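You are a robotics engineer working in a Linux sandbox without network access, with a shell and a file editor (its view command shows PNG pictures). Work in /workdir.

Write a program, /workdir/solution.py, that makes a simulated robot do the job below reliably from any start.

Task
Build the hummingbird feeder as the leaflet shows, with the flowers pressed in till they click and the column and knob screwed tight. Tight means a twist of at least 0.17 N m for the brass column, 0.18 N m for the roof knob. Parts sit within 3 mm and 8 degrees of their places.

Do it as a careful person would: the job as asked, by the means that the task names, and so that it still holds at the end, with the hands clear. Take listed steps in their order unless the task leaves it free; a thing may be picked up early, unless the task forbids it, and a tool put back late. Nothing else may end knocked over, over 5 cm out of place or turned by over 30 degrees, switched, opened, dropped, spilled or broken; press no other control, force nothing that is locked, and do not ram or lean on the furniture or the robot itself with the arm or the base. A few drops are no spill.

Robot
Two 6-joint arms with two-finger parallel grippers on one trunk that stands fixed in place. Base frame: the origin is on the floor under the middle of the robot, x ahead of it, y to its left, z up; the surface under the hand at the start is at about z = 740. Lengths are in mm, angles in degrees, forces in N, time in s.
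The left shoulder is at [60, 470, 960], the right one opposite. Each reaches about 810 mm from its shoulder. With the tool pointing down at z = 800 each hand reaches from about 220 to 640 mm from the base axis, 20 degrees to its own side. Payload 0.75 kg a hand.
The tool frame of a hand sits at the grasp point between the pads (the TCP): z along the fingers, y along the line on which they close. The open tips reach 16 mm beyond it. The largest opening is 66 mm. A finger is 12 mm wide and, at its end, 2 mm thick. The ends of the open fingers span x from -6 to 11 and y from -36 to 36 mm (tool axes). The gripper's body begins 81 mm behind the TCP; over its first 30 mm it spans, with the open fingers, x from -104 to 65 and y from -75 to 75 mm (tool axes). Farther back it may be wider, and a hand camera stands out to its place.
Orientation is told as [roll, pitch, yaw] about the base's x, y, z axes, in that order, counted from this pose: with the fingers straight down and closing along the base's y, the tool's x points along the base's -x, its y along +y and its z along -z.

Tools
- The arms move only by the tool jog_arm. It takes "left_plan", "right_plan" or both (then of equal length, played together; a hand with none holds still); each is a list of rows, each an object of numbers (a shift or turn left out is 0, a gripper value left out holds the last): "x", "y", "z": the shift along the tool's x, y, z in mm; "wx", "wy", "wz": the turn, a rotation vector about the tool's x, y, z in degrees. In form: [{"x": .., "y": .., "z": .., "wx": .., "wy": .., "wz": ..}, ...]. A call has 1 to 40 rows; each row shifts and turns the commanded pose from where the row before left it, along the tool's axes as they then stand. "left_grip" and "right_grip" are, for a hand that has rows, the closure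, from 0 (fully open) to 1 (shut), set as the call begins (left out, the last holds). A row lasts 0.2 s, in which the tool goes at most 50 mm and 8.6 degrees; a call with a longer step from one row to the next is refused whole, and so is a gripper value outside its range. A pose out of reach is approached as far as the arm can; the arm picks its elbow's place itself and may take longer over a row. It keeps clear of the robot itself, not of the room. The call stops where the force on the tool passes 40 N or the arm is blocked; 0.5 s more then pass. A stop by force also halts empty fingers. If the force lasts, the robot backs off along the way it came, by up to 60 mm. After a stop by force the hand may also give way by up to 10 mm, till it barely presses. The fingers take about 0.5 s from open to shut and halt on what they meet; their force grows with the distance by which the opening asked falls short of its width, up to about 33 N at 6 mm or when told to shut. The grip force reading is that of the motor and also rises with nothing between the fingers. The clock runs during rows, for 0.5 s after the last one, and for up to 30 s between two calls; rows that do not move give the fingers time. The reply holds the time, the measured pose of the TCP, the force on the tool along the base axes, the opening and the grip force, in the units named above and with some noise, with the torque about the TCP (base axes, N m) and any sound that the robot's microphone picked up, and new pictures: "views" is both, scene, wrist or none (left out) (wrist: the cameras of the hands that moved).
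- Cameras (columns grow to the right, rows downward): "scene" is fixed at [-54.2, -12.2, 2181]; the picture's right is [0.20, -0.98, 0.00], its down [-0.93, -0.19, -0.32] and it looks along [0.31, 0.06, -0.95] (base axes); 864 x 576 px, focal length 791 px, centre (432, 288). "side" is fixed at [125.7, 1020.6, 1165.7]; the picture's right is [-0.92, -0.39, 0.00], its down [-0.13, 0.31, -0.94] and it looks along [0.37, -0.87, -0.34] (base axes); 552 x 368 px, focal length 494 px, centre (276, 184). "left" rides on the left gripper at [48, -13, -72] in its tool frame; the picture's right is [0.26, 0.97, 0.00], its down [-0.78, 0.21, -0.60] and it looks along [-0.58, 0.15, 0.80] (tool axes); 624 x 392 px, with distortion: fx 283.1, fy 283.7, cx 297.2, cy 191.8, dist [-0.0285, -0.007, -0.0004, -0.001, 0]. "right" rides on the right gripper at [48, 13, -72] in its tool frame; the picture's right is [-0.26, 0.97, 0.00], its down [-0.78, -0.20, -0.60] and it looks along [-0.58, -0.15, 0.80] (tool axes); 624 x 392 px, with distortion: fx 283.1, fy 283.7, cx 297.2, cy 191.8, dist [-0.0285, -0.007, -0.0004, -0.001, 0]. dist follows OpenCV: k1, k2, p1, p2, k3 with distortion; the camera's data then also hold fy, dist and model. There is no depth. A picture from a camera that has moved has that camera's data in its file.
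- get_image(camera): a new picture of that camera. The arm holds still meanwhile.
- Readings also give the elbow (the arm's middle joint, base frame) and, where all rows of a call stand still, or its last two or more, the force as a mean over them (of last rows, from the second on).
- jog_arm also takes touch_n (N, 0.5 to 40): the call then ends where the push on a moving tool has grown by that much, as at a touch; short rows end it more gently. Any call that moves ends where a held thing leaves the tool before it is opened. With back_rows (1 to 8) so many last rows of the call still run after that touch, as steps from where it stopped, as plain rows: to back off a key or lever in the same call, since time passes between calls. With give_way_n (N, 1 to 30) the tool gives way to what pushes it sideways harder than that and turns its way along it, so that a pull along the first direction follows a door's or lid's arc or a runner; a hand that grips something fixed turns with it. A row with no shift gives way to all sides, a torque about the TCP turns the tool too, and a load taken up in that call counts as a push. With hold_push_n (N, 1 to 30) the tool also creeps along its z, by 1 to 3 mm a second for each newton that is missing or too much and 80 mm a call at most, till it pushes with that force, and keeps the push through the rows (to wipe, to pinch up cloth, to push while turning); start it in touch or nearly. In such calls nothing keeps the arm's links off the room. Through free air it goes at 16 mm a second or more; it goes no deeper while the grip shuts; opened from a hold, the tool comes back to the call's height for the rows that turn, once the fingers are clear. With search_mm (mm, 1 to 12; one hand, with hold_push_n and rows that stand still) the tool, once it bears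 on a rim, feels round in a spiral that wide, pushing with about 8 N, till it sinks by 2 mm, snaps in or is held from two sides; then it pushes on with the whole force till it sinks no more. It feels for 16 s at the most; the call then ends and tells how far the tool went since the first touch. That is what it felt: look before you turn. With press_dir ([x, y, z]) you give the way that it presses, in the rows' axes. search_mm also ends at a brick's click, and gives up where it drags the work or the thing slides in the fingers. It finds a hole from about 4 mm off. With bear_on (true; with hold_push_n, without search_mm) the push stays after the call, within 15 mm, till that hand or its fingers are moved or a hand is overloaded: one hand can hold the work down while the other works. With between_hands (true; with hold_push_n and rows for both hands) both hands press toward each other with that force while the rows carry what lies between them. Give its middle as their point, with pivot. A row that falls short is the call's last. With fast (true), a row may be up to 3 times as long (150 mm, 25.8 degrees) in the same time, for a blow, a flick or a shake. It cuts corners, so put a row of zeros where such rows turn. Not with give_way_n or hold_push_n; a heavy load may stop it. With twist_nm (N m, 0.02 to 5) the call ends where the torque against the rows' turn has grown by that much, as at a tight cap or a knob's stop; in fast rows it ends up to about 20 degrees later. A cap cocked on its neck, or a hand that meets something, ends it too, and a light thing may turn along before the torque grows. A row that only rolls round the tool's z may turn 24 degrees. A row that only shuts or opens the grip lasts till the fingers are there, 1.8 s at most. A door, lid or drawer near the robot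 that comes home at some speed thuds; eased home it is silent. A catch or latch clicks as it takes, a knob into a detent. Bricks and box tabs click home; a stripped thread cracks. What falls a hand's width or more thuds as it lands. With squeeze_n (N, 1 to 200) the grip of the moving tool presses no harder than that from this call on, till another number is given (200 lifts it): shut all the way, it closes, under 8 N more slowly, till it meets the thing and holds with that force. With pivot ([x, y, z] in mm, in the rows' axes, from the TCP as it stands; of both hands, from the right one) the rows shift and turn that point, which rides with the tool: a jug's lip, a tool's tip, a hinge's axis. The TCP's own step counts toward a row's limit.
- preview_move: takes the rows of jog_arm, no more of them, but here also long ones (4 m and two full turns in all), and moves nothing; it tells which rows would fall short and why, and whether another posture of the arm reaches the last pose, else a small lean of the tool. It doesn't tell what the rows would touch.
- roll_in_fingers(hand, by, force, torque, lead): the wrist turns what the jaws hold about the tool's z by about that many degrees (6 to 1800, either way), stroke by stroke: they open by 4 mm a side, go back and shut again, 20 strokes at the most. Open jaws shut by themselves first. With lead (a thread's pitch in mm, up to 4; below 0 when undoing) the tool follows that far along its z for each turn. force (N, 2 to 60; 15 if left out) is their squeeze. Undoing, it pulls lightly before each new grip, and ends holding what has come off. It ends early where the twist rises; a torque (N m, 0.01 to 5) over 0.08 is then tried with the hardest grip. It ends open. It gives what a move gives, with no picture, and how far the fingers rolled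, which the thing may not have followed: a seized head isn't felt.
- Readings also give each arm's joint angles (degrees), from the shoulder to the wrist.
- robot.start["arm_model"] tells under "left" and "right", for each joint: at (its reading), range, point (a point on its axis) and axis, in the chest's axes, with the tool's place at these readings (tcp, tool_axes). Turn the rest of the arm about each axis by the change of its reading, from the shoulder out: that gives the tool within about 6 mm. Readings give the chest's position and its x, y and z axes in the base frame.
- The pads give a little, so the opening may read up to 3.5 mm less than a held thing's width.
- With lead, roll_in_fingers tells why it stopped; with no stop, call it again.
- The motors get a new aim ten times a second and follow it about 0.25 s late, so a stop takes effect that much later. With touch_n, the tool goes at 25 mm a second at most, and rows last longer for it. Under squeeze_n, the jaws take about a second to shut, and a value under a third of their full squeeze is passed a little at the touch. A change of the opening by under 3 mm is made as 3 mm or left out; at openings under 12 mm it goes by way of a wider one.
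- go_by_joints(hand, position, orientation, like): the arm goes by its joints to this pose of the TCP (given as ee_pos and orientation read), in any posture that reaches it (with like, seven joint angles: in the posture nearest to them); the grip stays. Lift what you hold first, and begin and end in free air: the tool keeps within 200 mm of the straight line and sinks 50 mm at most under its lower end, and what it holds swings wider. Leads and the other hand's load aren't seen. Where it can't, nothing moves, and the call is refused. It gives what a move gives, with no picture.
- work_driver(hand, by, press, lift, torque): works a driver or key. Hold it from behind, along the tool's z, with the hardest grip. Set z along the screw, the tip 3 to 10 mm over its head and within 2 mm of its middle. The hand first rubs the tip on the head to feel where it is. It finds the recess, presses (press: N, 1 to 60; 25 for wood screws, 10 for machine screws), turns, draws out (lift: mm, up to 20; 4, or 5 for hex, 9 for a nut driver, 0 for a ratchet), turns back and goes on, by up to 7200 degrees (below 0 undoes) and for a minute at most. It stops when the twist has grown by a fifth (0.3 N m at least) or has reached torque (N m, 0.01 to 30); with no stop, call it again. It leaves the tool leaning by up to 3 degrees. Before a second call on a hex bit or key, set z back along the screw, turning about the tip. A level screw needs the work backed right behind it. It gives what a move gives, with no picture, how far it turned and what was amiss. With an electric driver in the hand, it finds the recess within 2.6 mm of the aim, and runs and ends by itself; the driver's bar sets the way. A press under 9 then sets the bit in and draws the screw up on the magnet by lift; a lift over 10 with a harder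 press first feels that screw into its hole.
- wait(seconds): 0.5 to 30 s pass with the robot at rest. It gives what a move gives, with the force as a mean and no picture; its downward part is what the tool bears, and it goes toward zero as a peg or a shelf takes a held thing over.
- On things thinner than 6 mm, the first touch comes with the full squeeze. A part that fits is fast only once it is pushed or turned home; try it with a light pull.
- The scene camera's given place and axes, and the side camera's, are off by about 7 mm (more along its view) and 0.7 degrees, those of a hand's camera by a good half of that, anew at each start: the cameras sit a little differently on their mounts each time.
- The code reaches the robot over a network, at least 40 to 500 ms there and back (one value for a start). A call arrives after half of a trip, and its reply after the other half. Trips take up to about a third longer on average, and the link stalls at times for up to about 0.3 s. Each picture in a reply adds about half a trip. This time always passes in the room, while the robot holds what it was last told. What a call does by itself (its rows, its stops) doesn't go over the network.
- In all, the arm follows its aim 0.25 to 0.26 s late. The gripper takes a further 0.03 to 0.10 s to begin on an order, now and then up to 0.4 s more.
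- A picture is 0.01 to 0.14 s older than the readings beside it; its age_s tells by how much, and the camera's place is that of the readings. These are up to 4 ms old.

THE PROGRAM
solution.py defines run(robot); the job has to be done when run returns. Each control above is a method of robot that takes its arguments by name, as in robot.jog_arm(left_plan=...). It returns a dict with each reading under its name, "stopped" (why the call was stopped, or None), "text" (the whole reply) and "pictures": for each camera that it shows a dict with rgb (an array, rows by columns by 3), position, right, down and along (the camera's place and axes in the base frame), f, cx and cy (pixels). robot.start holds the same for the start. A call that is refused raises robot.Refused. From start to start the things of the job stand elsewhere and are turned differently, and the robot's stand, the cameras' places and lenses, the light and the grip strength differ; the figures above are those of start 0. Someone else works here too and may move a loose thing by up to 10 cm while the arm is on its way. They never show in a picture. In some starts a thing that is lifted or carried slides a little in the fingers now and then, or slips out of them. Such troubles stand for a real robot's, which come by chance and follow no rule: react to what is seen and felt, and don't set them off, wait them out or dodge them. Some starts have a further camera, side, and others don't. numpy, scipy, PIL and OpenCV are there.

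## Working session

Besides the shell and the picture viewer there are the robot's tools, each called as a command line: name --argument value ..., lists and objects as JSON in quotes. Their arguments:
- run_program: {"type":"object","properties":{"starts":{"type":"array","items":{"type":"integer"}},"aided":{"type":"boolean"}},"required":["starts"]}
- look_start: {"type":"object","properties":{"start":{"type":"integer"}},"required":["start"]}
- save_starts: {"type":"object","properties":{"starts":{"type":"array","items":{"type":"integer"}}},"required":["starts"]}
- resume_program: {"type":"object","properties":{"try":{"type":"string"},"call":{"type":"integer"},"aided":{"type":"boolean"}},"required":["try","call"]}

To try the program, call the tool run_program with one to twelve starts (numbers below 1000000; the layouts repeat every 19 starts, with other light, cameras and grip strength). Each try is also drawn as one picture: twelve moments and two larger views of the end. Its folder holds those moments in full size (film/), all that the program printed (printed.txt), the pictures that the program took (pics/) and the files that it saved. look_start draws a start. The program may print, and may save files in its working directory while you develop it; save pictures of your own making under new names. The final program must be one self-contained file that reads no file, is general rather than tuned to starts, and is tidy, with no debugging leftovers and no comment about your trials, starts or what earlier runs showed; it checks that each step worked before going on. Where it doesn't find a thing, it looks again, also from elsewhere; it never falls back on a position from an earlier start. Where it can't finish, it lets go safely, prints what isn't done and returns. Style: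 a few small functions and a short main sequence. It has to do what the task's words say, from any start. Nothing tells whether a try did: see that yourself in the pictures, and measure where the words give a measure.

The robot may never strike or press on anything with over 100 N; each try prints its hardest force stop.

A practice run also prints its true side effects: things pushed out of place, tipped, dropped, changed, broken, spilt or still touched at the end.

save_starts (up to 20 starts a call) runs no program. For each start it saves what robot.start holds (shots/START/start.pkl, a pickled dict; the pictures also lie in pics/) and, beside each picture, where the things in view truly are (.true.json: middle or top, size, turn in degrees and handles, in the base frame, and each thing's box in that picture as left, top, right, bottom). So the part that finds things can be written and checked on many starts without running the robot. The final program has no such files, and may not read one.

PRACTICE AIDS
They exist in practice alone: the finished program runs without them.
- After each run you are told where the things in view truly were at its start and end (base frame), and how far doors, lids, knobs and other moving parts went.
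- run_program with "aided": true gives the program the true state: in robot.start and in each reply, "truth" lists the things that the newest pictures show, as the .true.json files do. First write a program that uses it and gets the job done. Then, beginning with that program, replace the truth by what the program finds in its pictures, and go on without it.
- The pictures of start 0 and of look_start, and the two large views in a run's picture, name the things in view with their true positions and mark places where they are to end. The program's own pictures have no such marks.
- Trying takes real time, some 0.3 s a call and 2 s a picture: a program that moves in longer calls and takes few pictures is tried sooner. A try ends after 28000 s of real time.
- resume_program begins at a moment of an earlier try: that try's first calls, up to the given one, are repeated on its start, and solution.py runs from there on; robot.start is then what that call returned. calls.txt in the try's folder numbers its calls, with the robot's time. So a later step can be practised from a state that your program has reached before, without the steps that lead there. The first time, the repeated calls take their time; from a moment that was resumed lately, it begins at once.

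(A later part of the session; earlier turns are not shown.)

```bash
cd /workdir; cat src/a_geometry.py src/b_vision.py src/c_arm.py
```

```text
"""Builds the hummingbird feeder with two arms. Lengths are in mm, angles in degrees, poses are 4 x 4 matrices."""
import copy
import functools
import itertools
import operator

import cv2
import numpy as np
from numpy.linalg import inv, norm
from scipy.ndimage import maximum_filter
from scipy.sparse import coo_matrix
from scipy.sparse.csgraph import connected_components
from scipy.spatial import ConvexHull, cKDTree
from scipy.spatial.transform import Rotation

TABLE = 740.0
UP = np.array([0, 0, 1.0])
HERE = np.eye(4)
DOWN = np.diag([-1.0, 1, -1, 1])
first = operator.itemgetter(0)


class Trouble(Exception):
    """A step did not work."""


# ---------------------------------------------------------------- poses

def pose(shift=(0, 0, 0), turn=(0, 0, 0)):
    """The pose made of a shift and a rotation vector or matrix."""
    T = np.eye(4)
    T[:3, :3] = Rotation.from_rotvec(turn, degrees=True).as_matrix() if np.ndim(turn) == 1 else turn
    T[:3, 3] = shift
    return T


def spin(axis, angle):
    """The turn about the x, y or z axis."""
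    i, j = {'x': (1, 2), 'y': (2, 0), 'z': (0, 1)}[axis]
    T = np.eye(4)
    T[i, i] = T[j, j] = np.cos(np.radians(angle))
    T[j, i] = np.sin(np.radians(angle))
    T[i, j] = -T[j, i]
    return T


def lift(height):
    return pose(UP * height)


def twist(T):
    """The shift and the rotation vector of a pose, as six numbers."""
    return np.r_[T[:3, 3], Rotation.from_matrix(T[:3, :3]).as_rotvec(degrees=True)]


def untwist(x):
    return pose(x[:3], x[3:])


def apply(T, points):
    return np.asarray(points) @ T[:3, :3].T + T[:3, 3]


def unit(v):
    return v / (norm(v, axis=-1, keepdims=True) + 1e-12)


def wrap(angle, period=360):
    return (angle + period / 2) % period - period / 2


def bearing(v):
    return np.degrees(np.arctan2(v[1], v[0]))


def lean(T):
    """The angle between a pose's z axis and the vertical."""
    return np.degrees(np.arccos(np.clip(T[2, 2], -1, 1)))


def between(A, B, step=10.0):
    """Poses along the straight way from A to B."""
    x = twist(inv(A) @ B)
    n = int(max(norm(x[:3]) / step, norm(x[3:]) / 4)) + 1
    return [A @ untwist(x * k / n) for k in range(1, n + 1)]


# ---------------------------------------------------------------- shapes

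def ring(radius, z, n, at=(0, 0)):
    a = (np.arange(n) + .5) * 2 * np.pi / n
    return np.c_[at[0] + radius * np.cos(a), at[1] + radius * np.sin(a), np.full(n, float(z))]


def line(a, b, n):
    """Points of a straight edge, each with its direction."""
    return np.c_[a + np.outer((np.arange(n) + .5) / n, b - a), np.tile(unit(b - a), (n, 1))]


class Lump:
    """A convex body, perhaps with a hole, that hides what lies behind it."""

    def __init__(self, corners, hole=None):
        planes = ConvexHull(corners).equations
        self.planes = planes[np.unique(planes.round(4), axis=0, return_index=True)[1]]
        self.hole = hole
        self.fixed = np.zeros((0, 6))

    def edges(self, eye):
        return self.fixed

    def span(self, points, rays, grow):
        """How far along each ray it enters and leaves the body."""
        room = grow - (points @ self.planes[:, :3].T + self.planes[:, 3])
        rate = rays @ self.planes[:, :3].T
        t = room / np.where(np.abs(rate) < 1e-9, 1e-9, rate)
        return np.where(rate <= -1e-9, t, -1e9).max(1), np.where(rate > -1e-9, t, 1e9).min(1)


class Solid(Lump):
    """An upright cone or prism. `show` names the edges to look for: bottom rim, top rim, walls."""

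    def __init__(self, r0, z0, r1, z1, show='btw', sides=0, at=(0, 0), hole=None):
        self.ends, self.at, self.contour = ((r0, z0), (r1, z1)), np.array(at, float), 'w' in show and not sides
        corner = 1 / np.cos(np.pi / sides) if sides else 1
        low, high = (ring(r * corner, z, sides or 24, at) for r, z in self.ends)
        super().__init__(np.r_[low, high], hole)
        edges = [self.fixed] + ([hole.fixed] if hole else [])
        for rim, corners, (r, z) in zip('bt', (low, high), self.ends):
            if rim in show and sides:
                edges += [line(a, b, 2 + int(norm(a - b) / 6)) for a, b in zip(corners, np.roll(corners, 1, 0))]
            elif rim in show:
                n = 10 + int(r * .7)
                edges.append(np.c_[ring(r, z, n, at), np.cross(UP, ring(1, 0, n))])
        if 'w' in show and sides:
            edges += [line(a, b, 2 + int(norm(a - b) / 7)) for a, b in zip(low, high)]
        self.fixed = np.concatenate(edges)
        profile = [(r0, z0), (r1, z1)] + [(0, z1)] * ('t' in show and not hole)
        self.skin = np.concatenate([ring(r, z, 3 + int(r * .9), at) for a, b in zip(profile, profile[1:])
                                    for r, z in np.linspace(a, b, 2 + int(norm(np.subtract(a, b)) / 9))])
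        self.core = ring((r0 + r1) / 4 + (hole.ends[0][0] / 2 if hole else 0), (z0 + z1) / 2, 2 + int(r0 / 3), at)

    def edges(self, eye):
        (r0, z0), (r1, z1) = self.ends
        away = eye[:2] - self.at
        cos = (r0 + (r1 - r0) * (eye[2] - z0) / (z1 - z0)) / (norm(away) + 1e-9)
        if not self.contour or abs(cos) >= 1:
            return self.fixed
        sides = [np.array([np.cos(a), np.sin(a)]) for a in np.radians(bearing(away)) + np.arccos(cos) * np.array([-1, 1])]
        return np.concatenate([self.fixed] + [line(np.r_[self.at + r0 * u, z0], np.r_[self.at + r1 * u, z1], 6) for u in sides])


class Placed:
    """A solid at a pose within a larger shape."""

    def __init__(self, solid, T):
        self.solid, self.pose, self.back = solid, T, inv(T)
        self.hole = solid.hole and Placed(solid.hole, T)
        self.skin, self.core = apply(T, solid.skin), apply(T, solid.core)

    def edges(self, eye):
        edges = self.solid.edges(apply(self.back, eye))
        return np.c_[apply(self.pose, edges[:, :3]), edges[:, 3:] @ self.back[:3, :3]]

    def span(self, points, rays, grow):
        return self.solid.span(apply(self.back, points), rays @ self.pose[:3, :3], grow)


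def hidden(solids, points, eye, grow=-.2):
    """Which points the solids hide from the eye."""
    far = norm(eye - points, axis=1)
    rays = (eye - points) / far[:, None]
    out = np.zeros(len(points), bool)
    for solid in solids:
        enter, leave = solid.span(points, rays, grow)
        enter, leave = np.maximum(enter, .3), np.minimum(leave, far)
        hit = enter < leave
        if solid.hole:
            first, last = solid.hole.span(points, rays, .3 - min(grow, 0))
            hit &= (enter < first) | (leave > last)
        out |= hit
    return out


FINGER = [[(8, 0, 16), (8, 2, 16), (-1, 0, 16), (-1, 2, 16), (19.5, 5.5, -40), (19.5, 26.5, -40), (-29, 7.6, -62), (-29, 30, -62)],
          [(x, y, z) for x, z in ((20, -40), (27, -44), (31, -51), (31, -58), (22, -80), (-20, -80), (-20, -60)) for y in (6.5, 36)]]
FINGER_EDGES = [((8.46, 2.74, 14), (16.35, 19.67, -25), 14), ((7.5, 0, 15.8), (0, -.1, 15.4), 4), ((-2.54, .17, 12), (-23.08, 5.91, -45), 14)]


def both_fingers(points, width):
    return [(np.array(points) + [0, width / 2, 0]) * [1, side, 1] for side in (-1, 1)]
from a_geometry import *  # BUILD


# ---------------------------------------------------------------- pictures

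def camera_pose(picture):
    axes = np.array([picture['right'], picture['down'], picture['along']]).T
    return pose(picture['position'], Rotation.from_matrix(axes).as_matrix())


class View:
    """A picture of a hand's camera, freed of distortion, with the joint readings that go with it."""

    def __init__(self, arm, picture):
        self.focal, self.middle = np.array([picture['f'], picture['fy']]), np.array([picture['cx'], picture['cy']])
        self.size = np.array(picture['rgb'].shape[1::-1])
        self.lens = K = np.r_[np.c_[np.diag(self.focal), self.middle], [UP]]
        maps = cv2.initUndistortRectifyMap(K, np.array(picture['dist'], float), None, K, self.size.tolist(), cv2.CV_32F)
        self.rgb = cv2.remap(picture['rgb'], *maps, cv2.INTER_CUBIC, borderMode=cv2.BORDER_REPLICATE)
        self.tone = cv2.GaussianBlur(np.sqrt(self.rgb.astype(np.float32) * 255), (0, 0), .6)
        self.arm, self.q = arm, backward(arm.shoulder, camera_pose(picture) @ inv(arm.stated_mount), arm.q)
        self.fingers = [Lump(c) for piece in FINGER for c in both_fingers(piece, arm.width)]
        self.others = []
        self.locate()

    def locate(self):
        self.tool = self.arm.tool(self.q)
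        self.camera = self.tool @ self.arm.mount()
        self.eye = self.camera[:3, 3]

    def project(self, points):
        p = (points - self.eye) @ self.camera[:3, :3]
        return p[..., :2] / np.maximum(p[..., 2:], 1) * self.focal + self.middle

    def rays(self, pixels):
        """Directions in the camera's own axes."""
        return unit(np.c_[(pixels - self.middle) / self.focal, np.ones(len(pixels))])

    def sees(self, points, blockers=()):
        pixels = self.project(points)
        free = ((pixels > 4) & (pixels < self.size - 5)).all(1)
        for solids, T in [(self.fingers, self.tool), *self.others, *blockers]:
            free[free] = ~hidden(solids, apply(inv(T), points[free]), apply(inv(T), self.eye), grow=1.)
        return free

    def clear(self):
        """1 for the pixels that the hands don't cover, else 0."""
        pixels = np.stack(np.meshgrid(*(np.arange(2., n, 4) for n in self.size)), -1)
        free = self.sees(apply(self.camera, 300 * self.rays(pixels.reshape(-1, 2)))).reshape(pixels.shape[:2])
        return cv2.erode(cv2.resize(np.float32(free), self.size.tolist(), interpolation=cv2.INTER_NEAREST), np.ones((9, 9)))

    def outline(self, solids, T, blockers=()):
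        """The visible edge points of a shape at a pose, with their pixels and their normals in the picture."""
        eye = apply(inv(T), self.eye)
        edges = np.concatenate([solid.edges(eye) for solid in solids])
        edges = edges[~hidden(solids, edges[:, :3], eye)]
        edges = edges[self.sees(apply(T, edges[:, :3]), blockers)]
        pixels, normals = self.normals(edges, T)
        apart = np.unique(pixels // 4 @ [1, 1000], return_index=True)[1]
        return edges[apart, :3], pixels[apart], normals[apart]

    def normals(self, edges, T):
        pixels = self.project(apply(T, edges[:, :3]))
        along = unit(self.project(apply(T, edges[:, :3] + .1 * edges[:, 3:])) - pixels)
        return pixels, np.c_[-along[:, 1], along[:, 0]]

    def slopes(self, pixels, normals, reach):
        """Steps along each normal, and how fast the picture changes at each of them."""
        steps = np.arange(-np.ceil(reach) - 1, np.ceil(reach) + 1.01, .5)
        grid = pixels[:, None] + steps[:, None] * normals[:, None]
        profile = sum(sample(self.tone, grid + k * normals[:, None, ::-1] * [1, -1]) for k in (-1, 0, 1)) / 3
        return steps[1:-1], norm(profile[:, 2:] - profile[:, :-2], axis=2)

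    def nearest_edges(self, pixels, normals, sigma):
        """How far along each normal the likeliest edge of the picture lies, and a weight from 0 to 1."""
        steps, slope = self.slopes(pixels, normals, 2.5 * sigma)
        a, b, c = slope[:, :-2], slope[:, 1:-1], slope[:, 2:]
        peak = (b >= a) & (b > c)
        offset = steps[1:-1] + .25 * (a - c) / np.minimum(a - 2 * b + c, -1e-6) * peak
        weight = peak * b ** 2 / (b ** 2 + 36) * np.exp(-.5 * (offset / sigma) ** 2)
        best = np.arange(len(pixels)), weight.argmax(1)
        return offset[best], weight[best]

    def rates(self, points, pixels, normals, nudged):
        """How far each edge point moves along its normal when the shape takes these poses, each nudged by .01."""
        return np.array([((self.project(apply(T, points)) - pixels) * normals).sum(1) / .01 for T in nudged])


def sample(image, pixels):
    return cv2.remap(image, pixels.astype(np.float32), None, cv2.INTER_LINEAR, borderMode=cv2.BORDER_REPLICATE)


def slide(solids, T, views, reach, blockers=()):
    """Tries every level shift of a shape within reach; gives the score and the shift that meets the most edges."""
    shifts = np.array(list(itertools.product(np.linspace(-reach, reach, 21), repeat=2)))
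    score, count = np.zeros(len(shifts)), 5
    for view in views:
        points, pixels, normals = view.outline(solids, T, blockers)
        if len(points):
            moves = (shifts @ view.rates(points, pixels, normals, [pose(.01 * e) @ T for e in np.eye(3)[:2]])).T
            steps, slope = view.slopes(pixels, normals, min(60, np.abs(moves).max()))
            index = np.clip(np.rint(2 * (moves - steps[0])).astype(int), 0, len(steps) - 1)
            score += np.take_along_axis(slope / (slope + 10), index, 1).sum(0)
            count += len(points)
    return score.max() / count, pose([*shifts[score.argmax()], 0])


def adjust(shapes, views, place, spread, sigmas=(3, 2, 1.5, 1, 1)):
    """Finds the numbers x that lay the shapes' edges on those of the pictures; also gives each shape's share of edges that match.

    place(x)[i][k] is the pose of shape k in view i. `spread` tells how far from zero each number may be.
    """
    x, spread = np.zeros(len(spread)), np.array(spread, float)
    for sigma in sigmas:
        poses, nudged = place(x), [place(x + .01 * e) for e in np.eye(len(x))]
        stiffness, pull, matched = np.diag(spread ** -2), -x / spread ** 2, np.zeros((len(shapes), 2))
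        for (i, view), (k, solids) in itertools.product(enumerate(views), enumerate(shapes)):
            points, pixels, normals = view.outline(solids, poses[i][k], [other for n, other in enumerate(zip(shapes, poses[i])) if n != k])
            if len(points):
                offset, weight = view.nearest_edges(pixels, normals, sigma)
                rates = view.rates(points, pixels, normals, [other[i][k] for other in nudged]) / sigma
                stiffness, pull = stiffness + rates * weight @ rates.T, pull + rates * weight @ offset / sigma
                matched[k] += weight.sum(), len(weight)
        x = x + np.linalg.solve(stiffness, pull)
    return x, matched[:, 0] / (matched[:, 1] + 5)


def fit(solids, guess, pivot, views, spread, **options):
    """Fits one shape to the views; gives its score and its pose. The spread is told in the axes of the pivot."""
    offset = inv(pivot) @ guess
    x, scores = adjust([solids], views, lambda x: [[pivot @ untwist(x) @ offset]] * len(views), spread, **options)
    return scores[0], pivot @ untwist(x) @ offset


# ---------------------------------------------------------------- calibration

ERROR_SPREAD = np.array([1.2, .4, .4, 3.5, 2, 3] + [4, 4, 4, .35, .35, .35] + [3, 3, 3])


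def features(view):
    """Directions and descriptors of a picture's distinct spots."""
    keys, marks = cv2.SIFT_create(contrastThreshold=.02).detectAndCompute(cv2.cvtColor(view.rgb, cv2.COLOR_RGB2GRAY), None)
    rays, mount = view.rays(np.array([key.pt for key in keys]) - .25), view.arm.mount()
    free = ~hidden(view.fingers, apply(mount, 300 * rays), mount[:3, 3], grow=4)
    return rays[free], np.sqrt(marks / marks.sum(1, keepdims=True))[free]


def matches(a, b):
    likeness = a @ b.T
    best, (second, first) = likeness.argmax(1), np.partition(likeness, -2, axis=1)[:, -2:].T
    good = np.flatnonzero((likeness.argmax(0)[best] == np.arange(len(a))) & (1 - first < .6 * (1 - second)))
    return np.c_[good, best[good]]


def descend(residuals, x, spread, scales):
    """Robust least squares, with x drawn toward zero as its spread tells."""
    for scale in scales:
        r = residuals(x)
        rates = np.array([residuals(x + .01 * e) - r for e in np.eye(len(x))]) / .01
        weighted = rates / (scale ** 2 + r ** 2)
        x = x - np.linalg.solve(weighted @ rates.T + np.diag(spread ** -2), weighted @ r + x / spread ** 2)
    return x


def find_fingers(arm, views):
    """Sets a camera's mount by the open fingers, which all its views share; gives their misfit as a function of its errors."""
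    still = copy.copy(views[0])
    still.tone = np.median([view.tone for view in views], 0)
    edges = np.concatenate([line(*ends, n) for a, b, n in FINGER_EDGES for ends in both_fingers([a, b], 66)])

    def seen(errors):
        still.camera = arm.stated_mount @ untwist(errors)
        still.eye = still.camera[:3, 3]
        return still.normals(edges, HERE)

    normals = seen(np.zeros(6))[1]
    shifts = np.array(list(itertools.product(np.arange(-17, 17.1, .8), np.arange(-17, 17.1, .8), np.arange(-15, 16, 3))))
    pixels = still.project(edges[:, :3] - (shifts @ arm.stated_mount[:3, :3].T)[:, None])
    contrast = norm(sample(still.tone, pixels + 3 * normals) - sample(still.tone, pixels - 3 * normals), axis=2)
    errors = np.r_[shifts[np.minimum(contrast, 120).sum(1).argmax()], 0, 0, 0]
    for sigma in (3, 2, 1.5, 1, 1, 1):
        pixels, normals = seen(errors)
        offset, weight = still.nearest_edges(pixels, normals, sigma)
        misfit = lambda e: (((seen(e)[0] - pixels) * normals).sum(1) - offset) * np.sqrt(weight)
        errors = descend(misfit, errors, ERROR_SPREAD[6:12], [sigma])
    arm.errors[6:12] = errors
    return misfit


def calibrate(arms, views):
    """Finds the errors of the joint readings, camera mounts and shoulders from spots that several pictures share."""
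    misfits = [find_fingers(arm, [view for view in views if view.arm is arm]) for arm in arms]
    rays, marks = zip(*map(features, views))
    begins = np.cumsum([0] + [len(r) for r in rays])
    rays, owner = np.concatenate(rays), np.repeat(np.arange(len(views)), np.diff(begins))
    pairs = (matches(marks[i], marks[j]) + begins[[i, j]] for i, j in itertools.combinations(range(len(views)), 2))
    pairs = np.concatenate([p for p in pairs if len(p) >= 15])

    def sight(x):
        for arm, errors in zip(arms, x.reshape(2, -1)):
            arm.errors = errors
        cameras = np.array([view.arm.tool(view.q) @ view.arm.mount() for view in views])[owner]
        return cameras[:, :3, 3], np.einsum('nij,nj->ni', cameras[:, :3, :3], rays)

    def pair_gaps(x):
        eyes, lines = sight(x)
        a, b = (np.cross(eyes[pairs[:, 1]] - eyes[pairs[:, 0]], lines[k]) for k in pairs.T)
        return views[0].focal[0] * (a * lines[pairs[:, 1]]).sum(1) / np.sqrt((a * a + b * b).sum(1))

    def track_gaps(x):
        eyes, lines = (a[used] for a in sight(x))
        across = np.eye(3) - lines[:, :, None] * lines[:, None]
        spots = np.linalg.solve((gather @ across.reshape(-1, 9)).reshape(-1, 3, 3) + 1e-9 * np.eye(3),
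                                (gather @ np.einsum('nij,nj->ni', across, eyes))[..., None])[..., 0]
        return views[0].focal[0] * np.cross(unit(spots[track] - eyes), lines).ravel()

    def with_fingers(gaps):
        return lambda x: np.concatenate([gaps(x)] + [misfit(e[6:12]) for misfit, e in zip(misfits, x.reshape(2, -1))])

    spread = np.tile(ERROR_SPREAD, 2)
    x = descend(with_fingers(pair_gaps), np.concatenate([arm.errors for arm in arms]), spread, np.repeat([30, 20, 12, 8, 5, 3, 2, 1], 2))
    good = pairs[np.abs(pair_gaps(x)) < 1]
    label = connected_components(coo_matrix((np.ones(len(good)), good.T), (len(rays),) * 2), directed=False)[1]
    used = np.flatnonzero(np.bincount(label)[label] >= 3)
    track = np.unique(label[used], return_inverse=True)[1]
    gather = coo_matrix((np.ones(len(used)), (track, np.arange(len(used))))).tocsr()
    gaps = track_gaps(descend(with_fingers(track_gaps), x, spread, [.5] * 5))
    for view in views:
        view.locate()
    print('calibration', len(pairs), len(good), len(used), np.median(np.abs(gaps)).round(3))  # DEV
    return len(good) > .25 * len(pairs) and np.median(np.abs(gaps)) < .3


# ---------------------------------------------------------------- the arms' geometry

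ELBOW, FOREARM, HAND = np.array([59.55, 0, 300]), 300.0, 199.8
STRETCH = norm(ELBOW) + FOREARM
LOWEST, HIGHEST = np.array([-170, -100, 5, -170, -100, -170]), np.array([170, 67, 173, 170, 121, 170])


def forward(shoulder, q):
    elbow = pose(shoulder, HERE[:3, :3]) @ spin('z', q[0]) @ spin('y', q[1]) @ pose(ELBOW, HERE[:3, :3])
    T = elbow @ spin('y', q[2])
    T[:3, 3] += FOREARM * T[:3, 2]
    T = T @ spin('z', q[3]) @ spin('y', q[4]) @ spin('z', q[5])
    T[:3, 3] += HAND * T[:3, 2]
    return T


def backward(shoulder, T, near):
    """The joint angles for a pose of the tool, with the wrist turned the way that is nearest to `near`."""
    wrist = T[:3, 3] - HAND * T[:3, 2] - shoulder
    far, upper, rake = norm(wrist), norm(ELBOW), np.arctan2(ELBOW[0], ELBOW[2])
    raised = np.arccos(min(1, (upper ** 2 + far ** 2 - FOREARM ** 2) / (2 * upper * far)))
    bent = np.arccos(min(1, (far ** 2 - upper ** 2 - FOREARM ** 2) / (2 * upper * FOREARM)))
    q = np.r_[bearing(wrist), np.degrees([np.arccos(wrist[2] / far) - raised - rake, bent + rake])]
    M = (spin('z', q[0]) @ spin('y', q[1] + q[2])).T @ T
    q = np.r_[q, bearing(M[:, 2]), lean(M), bearing(M[2, :2] * [-1, 1])]
    flipped = wrap(q * [1, 1, 1, 1, -1, 1] + [0, 0, 0, 180, 0, 180])
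    return min(q, flipped, key=lambda option: np.abs(option - near)[3:5].sum())
from b_vision import *  # BUILD


# ---------------------------------------------------------------- moving an arm

FINE = np.array([.04, .06, .06, .15, .1, .3])  # joint errors too small to chase
STIFFNESS = np.array([2.3, 4.8, 5.5, 1.8, 2.8, .5])  # of the joints, in N m a degree
OPEN = 66.0
PAD = pose([3.5, 0, 8])  # the middle of the gripping pads, in the tool's frame


def box(xs, ys, zs):
    axes = [np.linspace(low, high, 2 + int((high - low) / 22)) for low, high in (xs, ys, zs)]
    return np.array(list(itertools.product(*axes)))


BODY = np.concatenate([box((-30, 34), (-75, 75), (-130, -81)), box((-104, -30), (-25, 25), (-160, -100)),
                       box((34, 68), (-22, 22), (-100, -70)), box((-30, 30), (-35, 35), (-230, -130))])
FINGER_POINTS = np.concatenate([line(np.array(FINGER[0][k], float), np.array(FINGER[0][k + 4], float), 8)[:, :3] for k in range(4)]
                               + [line(np.array([3.5, 2, 16]), np.array([-5, 28, -50]), 8)[:, :3], *FINGER])


class Arm:
    """One arm: where it truly is, and commands that allow for its joints' friction."""

    def __init__(self, robot, side):
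        self.robot, self.side, self.other = robot, side, None
        self.shoulder = np.array([60, 470 if side == 'left' else -470, 960.])
        self.errors = np.zeros(15)  # of the six joints, the camera's mount and the shoulder's place
        self.q = self.aim = np.array([0, 0, 90, 0, 90, 0.])
        self.slack = np.zeros(6)
        self.read(robot.start)
        self.forget_aim()
        self.stated_mount = inv(forward(self.shoulder, self.q)) @ camera_pose(robot.start['pictures'][side])
        self.load = self.hold = None  # the part in the hand and its pose in the tool's frame
        self.clicks = 0

    def tool(self, q=None):
        return forward(self.shoulder + self.errors[12:], (self.q if q is None else q) + self.errors[:6])

    def mount(self):
        return self.stated_mount @ untwist(self.errors[6:12])

    def solve(self, T, near=None):
        return backward(self.shoulder + self.errors[12:], T, self.q if near is None else near) - self.errors[:6]

    def reach_left(self, T):
        return STRETCH - norm(T[:3, 3] - HAND * T[:3, 2] - self.shoulder - self.errors[12:])

    def friction(self, q):
        """How far each joint trails its command."""
        return np.array([.2, max(.4, .003 * (norm(forward(0 * UP, q)[:2, 3]) - 120)), .3, .2, .25, .25])

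    def read(self, reply):
        turn = Rotation.from_euler('xyz', reply[self.side + '_orientation'], degrees=True).as_matrix()
        rough = np.delete(reply[self.side + '_joint angles'], 2) * np.where([1, 0, 0, 1, 0, 1], -np.sign(self.shoulder[1]), 1)
        q = backward(self.shoulder, pose(reply[self.side + '_ee_pos'], turn) @ DOWN, rough)
        self.slack, self.q = np.clip(self.slack - (q - self.q), -self.friction(q), self.friction(q)), q
        self.width, self.reply = reply[self.side + '_width'], reply

    def call(self, control, **options):
        reply = getattr(self.robot, control)(**options)
        if self.side + '_ee_pos' in reply:
            self.read(reply)
            self.other.read(reply)
        self.robot.note(self, reply)  # DEV
        self.clicks += 'snap' in reply['text'] or 'click' in reply['text']
        return reply

    def forget_aim(self):
        """To be called when the robot has set the command to where the hand is."""
        self.aim, self.slack = self.q, np.zeros(6)

    def rows_to(self, aim):
        """The rows that take the command to these joint angles."""
        A, B = forward(self.shoulder, self.aim), forward(self.shoulder, aim)
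        x = twist(inv(A) @ B)
        n = 1 + int(max(norm(x[:3]) / 45, norm(x[3:]) / 8))
        stops = [untwist(x * k / n) for k in range(n + 1)]
        self.aim, self.slack = aim, self.slack + aim - self.aim
        return [dict(zip(('x', 'y', 'z', 'wx', 'wy', 'wz'), twist(inv(C) @ D).tolist())) for C, D in zip(stops, stops[1:])]

    def rows(self, goals, gain=1.0):
        """The rows that take the joints through these angles, each command leading its goal by the friction."""
        rows, last, lead, sag = [], self.q, self.slack, self.aim - self.q - self.slack
        for goal in goals:
            way = goal - last
            needed = .8 * self.friction(goal) * np.tanh(way / FINE)
            lead = np.where((np.abs(way) > FINE) & (lead * np.sign(way) > np.abs(needed)), lead, needed)
            rows += self.rows_to(last + gain * way + sag + lead)
            last = goal
        return rows

    def push(self, shift=(0, 0, 0), turn=(0, 0, 0), step=10.0, **options):
        """Shifts and turns the command in the base's axes, however the hand follows."""
        A = self.tool(self.aim)
        B = pose(A[:3, 3] + shift, turn) @ pose(turn=A[:3, :3])
        return self.jog([row for T in between(A, B, step) for row in self.rows_to(self.solve(T, self.aim))], **options)

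    def yielding(self, force):
        """By how much the joints' command has to lead for the tip to exert a force."""
        travel = np.array([self.tip(self.tool(self.q + np.degrees(e) / 1000)) for e in np.eye(6)]) - self.tip(self.tool())
        return travel @ force / STIFFNESS

    def steer(self, aim):
        """Eases the command over to these joint angles."""
        self.jog([row for step in np.linspace(self.aim, aim, 4)[1:] for row in self.rows_to(step)])

    def press(self, force):
        """Presses straight down by so many newtons more."""
        self.steer(self.aim + self.yielding(-force * UP))

    def jog(self, rows, opening=None, **options):
        """Plays rows."""
        if opening is not None:
            options[self.side + '_grip'] = float(np.clip(1 - opening / OPEN, 0, 1))
        for k in range(0, len(rows), 40):
            reply = self.call('jog_arm', **{self.side + '_plan': rows[k:k + 40]}, **options)
            if reply['stopped'] or 'short' in reply['text'] or 'hold_push_n' in options:
                self.robot.remarks(reply) and print('  jog:', self.side, self.robot.remarks(reply)[:260])  # DEV
                self.forget_aim()
            if reply['stopped'] and not {'twist_nm', 'touch_n'} & set(options):
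                raise Trouble(f"the {self.side} hand was stopped: {reply['stopped']}")

    def move(self, T, step=30.0, **options):
        """Goes straight to a pose of the tool."""
        goals = [self.q]
        for P in between(self.tool(), T, step):
            goals.append(self.solve(P, goals[-1]))
        return self.jog(self.rows(goals[1:]), **options)

    def tip(self, T):
        """Where the load's origin, or else the middle of the pads, is with the tool at T."""
        return (T @ (self.hold if self.load else PAD))[:3, 3]

    def miss(self, T):
        """The shift of the tip and the turn, in the base's axes, by which the tool is off a pose."""
        now = self.tool()
        return np.r_[self.tip(now) - self.tip(T), twist(now @ inv(T))[3:]]

    def settle(self, T, across=.8, height=2.0, tries=6):
        """Corrects until the tip is this near to its place, or until something is in the way; returns the miss."""
        start = self.tool(self.aim)[:3, 3] - self.tool()[:3, 3]
        for _ in range(tries):
            miss = self.miss(T)
            near = norm(miss[:2]) < across and abs(miss[2]) < height and norm(miss[3:]) < across + .3
            if near or norm(self.tool(self.aim)[:3, 3] - self.tool()[:3, 3] - start) > 22 and norm(miss[:3]) > 2:
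                break
            self.jog(self.rows([self.solve(T)], gain=.75))
        return self.miss(T)[:3]

    def grip(self, opening, **options):
        self.jog([{}], opening=opening, **options)

    def look(self):
        view = View(self, self.call('get_image', camera=self.side)['pictures'][self.side])
        view.others = [([Lump(c) for piece in FINGER for c in both_fingers(piece, self.other.width)] + [Lump(BODY)], self.other.tool())]
        return view

    def points(self, q, fingers=True):
        """Points all over the forearm and the hand, with its fingers and its load, in the base frame."""
        T = self.tool(q)
        elbow = self.shoulder + apply(spin('z', q[0]) @ spin('y', q[1]), ELBOW)
        points = [apply(T, BODY), line(elbow, apply(T, -HAND * UP), 8)[:, :3] - 25 * UP]
        if fingers:
            points += [apply(T, np.concatenate(both_fingers(FINGER_POINTS, self.width)))]
            points += [apply(T @ self.hold, self.load.kind.skin)] if self.load else []
        return np.concatenate(points)
```

```bash
cd /workdir; cat src/d_parts.py src/d_search.py src/e_paths.py
```

```text
from c_arm import *  # BUILD


# ---------------------------------------------------------------- the parts

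class Kind:
    """A sort of part: its shape (origin in the middle of the underside), symmetry, colour, the height and width at
    which it is gripped, and the tilts at which it can lie."""

    def __init__(self, name, solids, sides, colour, grip, width, tilts=(0,)):
        self.name, self.solids, self.sides, self.colour = name, solids, sides, np.array(colour, float)
        self.grip, self.width, self.tilts = grip, width, tilts
        self.lying = next((tilt for tilt in tilts if tilt), 0)
        self.skin, self.core = np.concatenate([solid.skin for solid in solids]), np.concatenate([solid.core for solid in solids])
        self.height, self.radius = self.skin[:, 2].max(), norm(self.skin[:, :2], axis=1).max()

    def plus(self, kind, T):
        """This kind with another part fixed to it at a pose."""
        return Kind(self.name, self.solids + [Placed(solid, T) for solid in kind.solids], self.sides, self.colour, self.grip, self.width)

    def resting(self, tilt, yaw):
        """A pose on the table, with the middle of the part over the origin."""
        T = spin('z', yaw) @ spin('y', tilt) @ lift(-self.height / 2)
        return lift(TABLE - apply(T, self.skin)[:, 2].min()) @ T


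def hub(bottom, top):
    return Solid(13, bottom, 13, top, 'tw', 4, hole=Solid(6.5, -1, 6.5, top, 't', 4))


def cup(radius, height):
    return Solid(radius, 0, radius, height, 'bt', hole=Solid(radius - 3.5, 4, radius - 3.5, height, 't'))


PORTS = [(43, 0), (0, 43), (-43, 0), (0, -43)]
SPOKES = [Placed(Solid(2.5, 13, 2.5, 72, 'w'), lift(2.5) @ spin('z', angle) @ spin('y', 90)) for angle in (0, 90, 180, 270)]
POST, STUD = 152, 169.5
FOOT = Kind('foot', [Solid(59.6, 0, 59.6, 11.5, 'bt'), Solid(6, 11.5, 6, POST, 'tw', 4), Solid(3.6, POST, 3.6, STUD, 'tw')], 4, (58, 82, 29), 135, 12)
MOAT = Kind('ant moat', [cup(40, 20), hub(4, 34)], 4, (14, 45, 58), 28, 26)
SPACER = Kind('spacer', [Solid(15, 0, 15, 34, hole=Solid(8.8, -1, 8.8, 34, 't'))], 0, (150, 110, 40), 26, 30, (0, 90))
PERCH = Kind('perch ring', [Solid(78, 2.5, 78, 3, 't', hole=Solid(72, -1, 72, 3, 't')), hub(0, 20), *SPOKES], 4, (40, 32, 14), 16, 26)
BASIN = Kind('basin', [cup(61, 28), hub(4, 28)], 4, (152, 127, 80), 22, 26)
COVER = Kind('cover', [Solid(63, 0, 63, 5, 'bt'), hub(5, 20)] + [Solid(4.5, 2, 4.5, 5, 't', at=at) for at in PORTS], 4, (186, 44, 10), 16, 26)
ROOF = Kind('roof', [Solid(67.7, 0, 67.7, 3, 'bt'), Solid(67.7, 3, 13, 21, ''), Solid(13, 21, 13, 34, hole=Solid(4.5, 0, 4.5, 34, 't'))], 0, (48, 132, 63), 31, 26)
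FLOWER = Kind('flower', [Solid(3.5, 0, 3.5, 12, 'bw'), Solid(7.6, 12, 7.6, 22, 'bw')]
              + [Solid(5.2, 22.4, 5.2, 24.6, 'bt', at=at) for at in ring(8.7, 0, 6)[:, :2]], 6, (225, 168, 42), 24, 28, (0, 65, 180))
COLUMN = Kind('column', [Solid(11, 0, 11, 55, sides=6), Solid(4, 0, 4, 9, 'b'), Solid(3.5, 55, 3.3, 83.5, 'tw')], 6, (180, 120, 8), 27, 23, (90, 0))
KNOB = Kind('knob', [Solid(8.8, 0, 8.8, 6, 'bw'), Solid(13.2, 6, 13.2, 17, sides=8), Solid(13.2, 17, 1.9, 30, 't', 8)], 8, (200, 46, 20), 14, 27, (0, 90, 139))
KINDS = [FOOT, MOAT, PERCH, BASIN, COVER, ROOF, SPACER, COLUMN, KNOB] + 4 * [FLOWER]


class Part:
    def __init__(self, kind, T):
        self.kind, self.pose = kind, T
        self.level = 0  # its height in the feeder

    def points(self):
        return apply(self.pose, self.kind.skin)

    def middle(self):
        return apply(self.pose, UP * self.kind.height / 2)
from d_parts import *  # BUILD


# ---------------------------------------------------------------- finding things

CELL, STEP = 2.0, 3.0
XS, YS = np.arange(170, 720, CELL), np.arange(-700, 660, CELL)
RIM = 42  # cells that are left out at the grid's border


def likeness(rgb, colour):
    """How well colours agree with one, from 0 to 1, whatever the light."""
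    rgb, colour = rgb + 8., colour + 8.
    total = rgb.sum(-1)
    off = ((rgb / total[..., None] - colour / colour.sum()) ** 2).sum(-1) / .06 ** 2 + (np.log(total / colour.sum()) / .5) ** 2
    return 1 / (1 + off / 2)


def layer(views, height):
    """Lays the views on a level plane: gives their mean colour, the edges that they agree on, and their number.

    An edge is a complex number with twice the angle of its normal.
    """
    count = colour = slope = np.float32(0)
    for view in views:
        H = view.lens @ inv(view.camera)[:3] @ [[0, CELL, XS[0]], [CELL, 0, YS[0]], [0, 0, TABLE + height], [0, 0, 1]]
        tone, seen = (cv2.warpPerspective(image, H, (len(YS), len(XS)), flags=cv2.INTER_LINEAR | cv2.WARP_INVERSE_MAP)
                      for image in (view.tone, view.clear))
        seen[np.hypot(XS[:, None] - view.eye[0], YS - view.eye[1]) > 1.6 * (view.eye[2] - TABLE - height)] = 0
        change = cv2.merge([cv2.Sobel(tone, -1, 0, 1), cv2.Sobel(tone, -1, 1, 0)])
        strength = np.sqrt(cv2.blur(np.einsum('ijk,ijk->ij', change, change), (3, 3)) + 600)
        count, colour, slope = count + seen, colour + tone * seen[..., None], slope + change * (seen / strength)[..., None]
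    share = 1 / np.maximum(count, 1).astype(np.float32)[..., None]
    return (colour * share) ** 2 / 255, (((slope[..., :3] + 1j * slope[..., 3:]) * share) ** 2).sum(2), count


def gather(stack, points, weights):
    """The weighted mean of a stack of layers at some points, for every place of these points' origin on the grid."""
    total = 0
    for (x, y, z), weight in zip(points, weights):
        i, j, k = RIM + round(x / CELL), RIM + round(y / CELL), int(np.clip(round((z - TABLE) / STEP), 0, len(stack) - 1))
        total = total + weight * stack[k][i:i + len(XS) - 2 * RIM, j:j + len(YS) - 2 * RIM]
    return total.real / len(points)


def fitness(kind, T, edges, colours):
    """How well a part's outline from above and its colour fit the layers, with the part at every cell of the grid."""
    eye = apply(inv(T), 1e5 * UP)
    lines = np.concatenate([solid.edges(eye) for solid in kind.solids])
    level = (np.abs(lines[:, 3:] @ T[2, :3]) < .7) & (apply(T, lines[:, :3])[:, 2] < TABLE + 45)
    lines = lines[level & ~hidden(kind.solids, lines[:, :3], eye)]
    lines, core = lines[::1 + len(lines) // 70], kind.core[kind.core[:, 2] < 80][::1 + len(kind.core) // 20]
    along = (lines[:, 3:] @ T[:2, :3].T @ [1, -1j]).astype(np.complex64)
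    around = ring(min(80, max(kind.radius, kind.height / 3) + 9), TABLE + 8, 12)
    return (gather(edges, apply(T, lines[:, :3]), -along ** 2)
            + gather(colours, apply(T, core), [1.2] * len(core)) - gather(colours, around, [1] * 12))


def guesses(kind, layers, count, taken):
    """Likely places of a part that aren't taken, some for each way it can lie; for each place, the poses to try there."""
    edges, colours = [edges for colour, edges, n in layers], [likeness(colour, kind.colour).astype(np.float32) for colour, edges, n in layers]
    groups = [[lift(rise) @ kind.resting(tilt, yaw) for rise in ((0, 8) if kind.radius < 20 else (0,))
               for yaw in np.arange(0, 360 if tilt % 180 else 360 / (kind.sides or 360), 15)] for tilt in kind.tilts]
    scores = [np.array([fitness(kind, T, edges, colours) for T in poses]) for poses in groups]
    cells = np.stack(np.meshgrid(XS[RIM:-RIM], YS[RIM:-RIM], 0, indexing='ij'), -1)[:, :, 0]

    def tries(near):
        return [pose(cells[near][score[k][near].argmax()]) @ poses[k] for poses, score in zip(groups, scores)
                for k in np.argsort(-score[:, near].max(1))[:6]]

    def places(best):
        for _ in range(60):
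            distance = norm(cells - cells.reshape(-1, 3)[best.argmax()], axis=2)
            best[distance < kind.radius + 6] = -1
            yield tries(distance < 13)

    for score in scores:
        yield from itertools.islice((poses for poses in places(score.max(0)) if not clash(Part(kind, poses[0]), taken())), count)


def colour_match(kind, T, views):
    core = apply(T, kind.core)
    found = [likeness(sample(view.rgb, view.project(core)[None])[0], kind.colour)[view.sees(core)] for view in views]
    return np.concatenate(found + [[0]]).mean()


def confirm(kind, T, views):
    """Fits a part to the views that show it; gives how well its edges and its colour agree, and its pose."""
    middle = apply(T, UP * kind.height / 2)
    views = [view for view in views if view.sees(apply(T, kind.core)).any() and norm(view.eye - middle) < 480]
    rock = .5 if kind.radius > 20 else 3
    score, T = fit(kind.solids, slide(kind.solids, T, views, 8)[1] @ T, pose(middle), views, [3, 3, 2, rock, rock, 7])
    return score * min(1, colour_match(kind, T, views) / .45) ** .5, T


def clash(part, others):
    """Whether a part would lie in the same place as one of the others."""
    inner = [apply(thing.pose, np.r_[thing.kind.core, np.outer(np.linspace(.1, .9, 7), UP * thing.kind.height)]) for thing in (part, *others)]
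    return any(cKDTree(points).query(inner[0])[0].min() < 8 or norm(part.middle() - other.middle()) < other.kind.radius
               for other, points in zip(others, inner[1:]))


def identify(kind, poses, views):
    """The best fit from any of these poses, with its score."""
    score, T = 0, poses[0]
    for k, guess in enumerate(poses):
        if k < 6 or score < .62:
            score, T = max((score, T), confirm(kind, guess, views), key=first)
    middle = pose(apply(T, UP * kind.height / 2))
    fits = [(score, T)] + [confirm(kind, middle @ spin('z', yaw) @ inv(middle) @ T, views) for yaw in (165, 195) if lean(T) > 25]
    fits += [confirm(kind, T @ spin('z', side * 120 / kind.sides), views) for score, T in fits for side in (-1, 1) if kind.sides]
    return max(fits, key=first)


def search(kinds, views, known=()):
    """Finds parts of these kinds in the views, away from the known parts."""
    layers, found = [layer(views, height) for height in np.arange(0, 46, STEP)], list(known)
    search.options = []  # DEV
    for kind in dict.fromkeys(kinds):
        options, wanted = [], kinds.count(kind)
        for poses in guesses(kind, layers, 2 + wanted, lambda: found + [Part(kind, T) for score, T in options]):
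            options.append(identify(kind, poses, views))
            if sum(score > .58 for score, T in options) >= wanted:
                break
        search.options += [(score, Part(kind, T)) for score, T in options]  # DEV
        for score, T in sorted(options, key=first, reverse=True):
            if wanted and score > .45 and not clash(Part(kind, T), found):
                found.append(Part(kind, T))
                found[-1].score = score  # DEV
                wanted -= 1
    return found[len(known):]


def without(view, parts):
    """The view with these parts covered up."""
    clear = view.clear.copy()
    for part, solid in ((part, solid) for part in parts for solid in part.kind.solids):
        pixels = view.project(apply(part.pose, solid.skin))
        if np.abs(pixels).max() < 2000:
            cv2.fillConvexPoly(clear, cv2.convexHull(pixels.astype(np.int32)), 0)
    view = copy.copy(view)
    view.clear = cv2.erode(clear, np.ones((7, 7)))
    return view


def clutter(views, parts):
    """Points on whatever else stands on the table: edges that the views agree on, and patches of strong colour."""
    views, heights = [without(view, parts) for view in views], np.arange(-9, 100, STEP)
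    strength = np.array([np.abs(cv2.blur(edges.real, (3, 3)) + 1j * cv2.blur(edges.imag, (3, 3))) * (count > 2.5) - 1 / np.maximum(count, 1)
                         for colour, edges, count in (layer(views, height) for height in heights)], np.float32)
    colour, edges, count = layer(views, 8)
    vivid = np.ptp(colour, axis=2) * (count > 1.5)
    vivid = cv2.morphologyEx(np.uint8(vivid > 42 + np.percentile(vivid[count > 3.5], 35)), cv2.MORPH_OPEN, np.ones((4, 4)))
    k, i, j = np.nonzero((strength > .25) & (strength >= maximum_filter(strength, (9, 1, 1))))
    points, strength, votes = np.c_[XS[i], YS[j], TABLE + heights[k]], strength[k, i, j], 0
    kept = (heights[k] > 12) & (cv2.distanceTransform(1 - vivid, cv2.DIST_L2, 3)[i, j] * CELL < heights[k] - 12)
    for view in views:
        u, v = np.clip(view.project(points), 0, view.size - 1).astype(int).T
        best = np.zeros_like(view.clear)
        np.maximum.at(best, (v, u), strength)
        votes = votes + view.clear[v, u] * np.where(strength > .85 * cv2.dilate(best, np.ones((3, 3)))[v, u], 1, -1.5)
    points, (i, j) = points[kept & (votes >= 3)], np.nonzero(vivid[::2, ::2])
    return np.r_[points[cKDTree(points).query_ball_point(points, 7, return_length=True) >= 7], np.c_[XS[2 * i], YS[2 * j], 0 * i + TABLE + 7]]
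from d_search import *  # BUILD


# ---------------------------------------------------------------- finding a way

USUAL = np.array([0, 0, 90, 0, 60, 0])
CRUISE = 800.0  # the loose parts are lower than this


def heading(arm, point, tilt=0.0, swing=0.0, roll=0.0):
    """The tool at a point: tilted from straight down to point away from the shoulder, swung sideways, rolled about itself."""
    point = np.array(point, float)
    return pose(point) @ spin('z', bearing(point - arm.shoulder) + swing) @ spin('y', -tilt) @ DOWN @ spin('z', roll + swing)


def facing(arm, point, distance, *angles):
    """The pose from which the hand's camera sees a point well."""
    return heading(arm, point, *angles) @ pose([.3 * distance, 0, -distance])


def strain(arm, T):
    """How awkward a pose is for an arm: 0 if it is easy, infinite if it is out of reach."""
    spare = arm.reach_left(T)
    if spare < 7 or T[2, 2] > -.3:
        return np.inf
    q = arm.solve(T, USUAL)
    if (q < LOWEST).any() or (q > HIGHEST).any() or abs(q[4]) < 10:
        return np.inf
    return max(0, 45 - spare) ** 2 / 60 + max(0, 25 - abs(q[4])) + max(0, abs(q[5]) - 60) / 10 + max(0, abs(q[3]) - 45) / 10


class Room:
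    """What a moving hand has to keep away from."""

    def __init__(self, job, arm, but=None):
        self.arm, self.wall, self.floor, self.failed = arm, job.wall, job.floor, job.failed
        self.things = cKDTree(np.concatenate([job.clutter] + [part.points() for part in job.loose + job.built if part not in (arm.load, arm.other.load, but)]))
        self.partner = cKDTree(arm.other.points(arm.other.q))

    def gap(self, points):
        return min(60, self.things.query(points, distance_upper_bound=60)[0].min())

    def wall_gap(self, points):
        """The room left to the leaflets, which lean back, and to the robot's stand."""
        x, z = points[:, 0], points[:, 2]
        return min((self.wall + .25 * (z - TABLE) - x).min(), np.maximum(x - 200, z - 880).min())

    def gaps(self, points):
        """The room left to the things, the other arm, the floor of this move and the walls."""
        return np.array([self.gap(points), min(90, self.partner.query(points, distance_upper_bound=90)[0].min()) - 25,
                         points[:, 2].min() - self.floor, self.wall_gap(points)])

    def hardship(self, T, width, above):
        """How awkward and how cramped it is for the hand to come down to a pose, and whether that has failed before."""
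        cost = strain(self.arm, T)
        if cost == np.inf:
            return cost
        fingers, body = apply(T, np.concatenate(both_fingers(FINGER_POINTS, width))), self.arm.points(self.arm.solve(T, USUAL), fingers=False)
        near = [min(self.gap(points), points[:, 2].min() - TABLE + spare) for points, spare in ((fingers, 9), (body, 5))]
        return (max(cost, strain(self.arm, lift(above) @ T)) + 1.5 * max(0, 11 - near[0]) ** 2 + .2 * max(0, 26 - near[1]) ** 2
                + .2 * max(0, 10 - self.wall_gap(body)) ** 2 + 25 * sum(norm((T - F) * [70, 70, 70, 1]) < 25 for F in self.failed))

    def raised(self, T, height, pull):
        """A pose at this height over T, drawn toward the shoulder as far as the reach demands and by `pull` more."""
        T = lift(max(0, height - T[2, 3])) @ T
        wrist = T[:3, 3] - HAND * T[:3, 2] - self.arm.shoulder
        excess = norm(wrist[:2]) - np.sqrt((STRETCH - 15) ** 2 - wrist[2] ** 2)
        return pose(-unit(wrist * [1, 1, 0]) * (max(0, excess) + pull)) @ T

    def way(self, goal):
        """Joint angles that lead from where the arm is to a pose."""
        arm, start, found = self.arm, self.arm.tool(), []
        if arm.reach_left(goal) < 0 or goal[2, 2] > -.2:
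            raise Trouble(f'the {arm.side} hand does not reach that far')
        end = arm.solve(goal, USUAL)
        enough = np.minimum(25, np.minimum(self.gaps(arm.points(arm.q)), self.gaps(arm.points(end))) - 2)
        for pulls, height in itertools.product(((0, 0), (0, 80), (80, 0), (90, 90), (180, 180)), (0, 880, 940, 1000, 1060, 1120)):
            over = [self.raised(T, height, pull) for T, pull in zip((start, goal), pulls)]
            stops = [arm.q, arm.solve(over[0]), arm.solve(over[1], end), end]
            path = [q for a, b in zip(stops, stops[1:]) for q in np.linspace(a, b, 2 + int(np.abs((b - a) * [1, 1, 1, .5, .5, .4]).max() / 3))[1:]]
            found.append(((self.gaps(np.concatenate([arm.points(q) for q in path])) - enough).min(), path))
            if found[-1][0] >= 0:
                break
        spare, path = max(found, key=first)
        if spare < -10:
            raise Trouble(f'no free way for the {arm.side} hand')
        return path


# ---------------------------------------------------------------- choosing grasps and places

TILTS = np.arange(-180, 180, 5)
RELAY = 40  # the cost of putting a part down to grip it anew


def grasp(kind, tilt):
    """A pose of the tool in a part's frame, with the fingers closing along y. Untilted, it can roll about the part's axis."""
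    return lift(kind.grip) @ spin('y', -tilt) @ DOWN @ inv(PAD if tilt else lift(PAD[2, 3]))


def turned(T, sides):
    return [T @ spin('z', angle) for angle in np.arange(0, 360, 360 / (sides or 24))]


def facets(kind, T):
    """A part's frame, turned about its axis in all the ways in which the fingers can close along y."""
    if 25 < lean(T) < 160:
        return turned(T @ spin('z', bearing(T[2, :2])), 2)
    return turned(T @ spin('z', 30 * (kind.sides == 6)), kind.sides)


def lane(job, sites):
    """The foot's way from where it is to each of these sites."""
    now = job.foot.pose[:2, 3]
    return now + np.linspace(0, 1, 15)[:, None, None] * (sites - now)


def leeway(job, kind, spots, sites):
    """How much farther than needed a part at these spots is from the feeder at these sites, and from its way there."""
    to_site, to_lane = norm(spots - sites, axis=1), norm(spots - lane(job, sites), axis=2)
    size = max(kind.radius, kind.height / 2)
    needed = {MOAT: 105, SPACER: 110, PERCH: 146}.get(kind, 130 if kind.radius < 20 else kind.radius + 86)
    return np.minimum(to_site - needed, to_lane.min(0) + 1 - np.minimum(size + 72, np.maximum(to_lane[0], size + 60)))


def building_site(job):
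    """Where the feeder is best built: both hands reach it, one of them from straight above, and little is in the way."""
    sites = np.array([job.foot.pose[:2, 3], *itertools.product(np.arange(job.edge + 65, job.wall - 75, 5), range(-200, 201, 5))])
    far = np.array([norm(sites - arm.shoulder[:2], axis=1) for arm in job.arms])
    room = cKDTree(job.clutter[:, :2]).query(lane(job, sites))[0]
    cost = (np.maximum(0, far.min(0) - 512) ** 2 / 8 + np.maximum(0, far.max(0) - 630) ** 2 / 100 + norm(sites - sites[0], axis=1) / 10
            + 3 * np.maximum(0, np.minimum(72, room[0]) - room.min(0)) ** 2)
    for part in job.loose:
        spare = leeway(job, part.kind, part.middle()[:2], sites)
        cost += np.where(spare < 0, 20 if part.kind is FLOWER else 30, np.maximum(0, 15 - spare) / 2)
    print('  site', sites[0], '->', sites[cost.argmin()], far[:, cost.argmin()].round(), cost.min().round(), 'room', room[:, cost.argmin()].min().round())  # DEV
    return sites[cost.argmin()]


def free_places(job, part):
    """A few places on the table, well apart, where a part can be put down."""
    kind, size = part.kind, max(part.kind.radius, part.kind.height / 2)
    others = np.concatenate([job.clutter] + [other.points() for other in job.loose + job.built if other is not part])
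    spots = np.array(list(itertools.product(np.arange(job.edge + size + 15, job.wall - size - 30, 10), range(-450, 451, 10))))
    room = np.minimum(cKDTree(others[:, :2]).query(spots)[0] - size, leeway(job, kind, spots, job.site[None]) + 5)
    merit, places = np.where(room > 12, np.minimum(room, 60) - norm(spots - job.site, axis=1) / 12, -np.inf), []
    while len(places) < 7 and merit.max() > -np.inf:
        places.append(pose([*spots[merit.argmax()], 0]))
        merit[norm(spots - places[-1][:2, 3], axis=1) < 80] = -np.inf
    return places


def rests(job, part, tilts):
    """Ways to put a part down at these tilts, each given as the frames in which it can be gripped there."""
    kind = part.kind
    return [facets(kind, place @ kind.resting(tilt, yaw)) if tilt else turned(place @ kind.resting(0, 0), 12)
            for place in free_places(job, part) for tilt in tilts for yaw in (range(0, 360, 45) if tilt else [0])]


def plan(job, part, goals, above, preference=lambda tilts: abs(tilts) / 5):
    """The arm and the grasp to take a part with, the pose to bring it to, and whether that is one of the goals.

    If no grasp serves well both where the part lies and at a goal, it is first brought to a free place on the table.
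    """
    kind, rooms = part.kind, [Room(job, arm, but=part) for arm in job.arms]

    def costs(frames, above):
        table = np.array([[[room.hardship(F @ grasp(kind, tilt), kind.width + 9, above) for F in frames] for tilt in TILTS] for room in rooms])
        return table.min(2), np.array(frames)[table.argmin(2)]

    (here, frames), (there, ends) = costs(facets(kind, part.pose), 40), costs(goals, above)
    there += preference(TILTS)
    routes = [(here + there, ends)]
    if (here + there).min() > here.min() + there.min() + RELAY and part in job.loose:
        stops = [costs(rest, 35) for rest in rests(job, part, {0, kind.lying * (lean(part.pose) > 25)})]
        onward = [(cost + there).min() for cost, stop in stops]
        onward = [min([last] + [(cost + other).min() + RELAY + rest for (other, _), rest in zip(stops, onward)]) for (cost, _), last in zip(stops, onward)]
        routes += [(here + cost + RELAY + rest, stop) for (cost, stop), rest in zip(stops, onward)]
    total, goals = min(routes, key=lambda route: route[0].min())
    best = np.unravel_index(total.argmin(), total.shape)
    if total[best] > 400:
        raise Trouble(f'no way to grasp the {kind.name}')
    arm, turn = job.arms[best[0]], inv(part.pose) @ frames[best]
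    G = turn @ grasp(kind, TILTS[best[1]])
    print('  plan', kind.name, arm.side, 'tilt', TILTS[best[1]], 'final' if goals is ends else 'RELAY', goals[best][:3, 3].round(), 'cost %.0f here %.0f' % (total[best], here[best]))  # DEV
    return arm, G, goals[best] @ inv(turn), goals is ends


def vantage(job, arm, point, distance, tilts):
    """A pose from which this arm looks at a point, with the hand clear of everything."""
    room, options = Room(job, arm), []
    for tilt, swing, back in itertools.product(tilts, range(-60, 61, 15), (0, 40, 90, 160, 250)):
        T = facing(arm, point, distance + back, tilt, swing, -swing)
        if strain(arm, T) < np.inf:
            options.append((strain(arm, T) + abs(swing) / 10 + back / 3 + 2 * max(0, 30 - room.gaps(arm.points(arm.solve(T, USUAL))).min()), T))
    return min(options, key=first, default=(0, None))[1]
```

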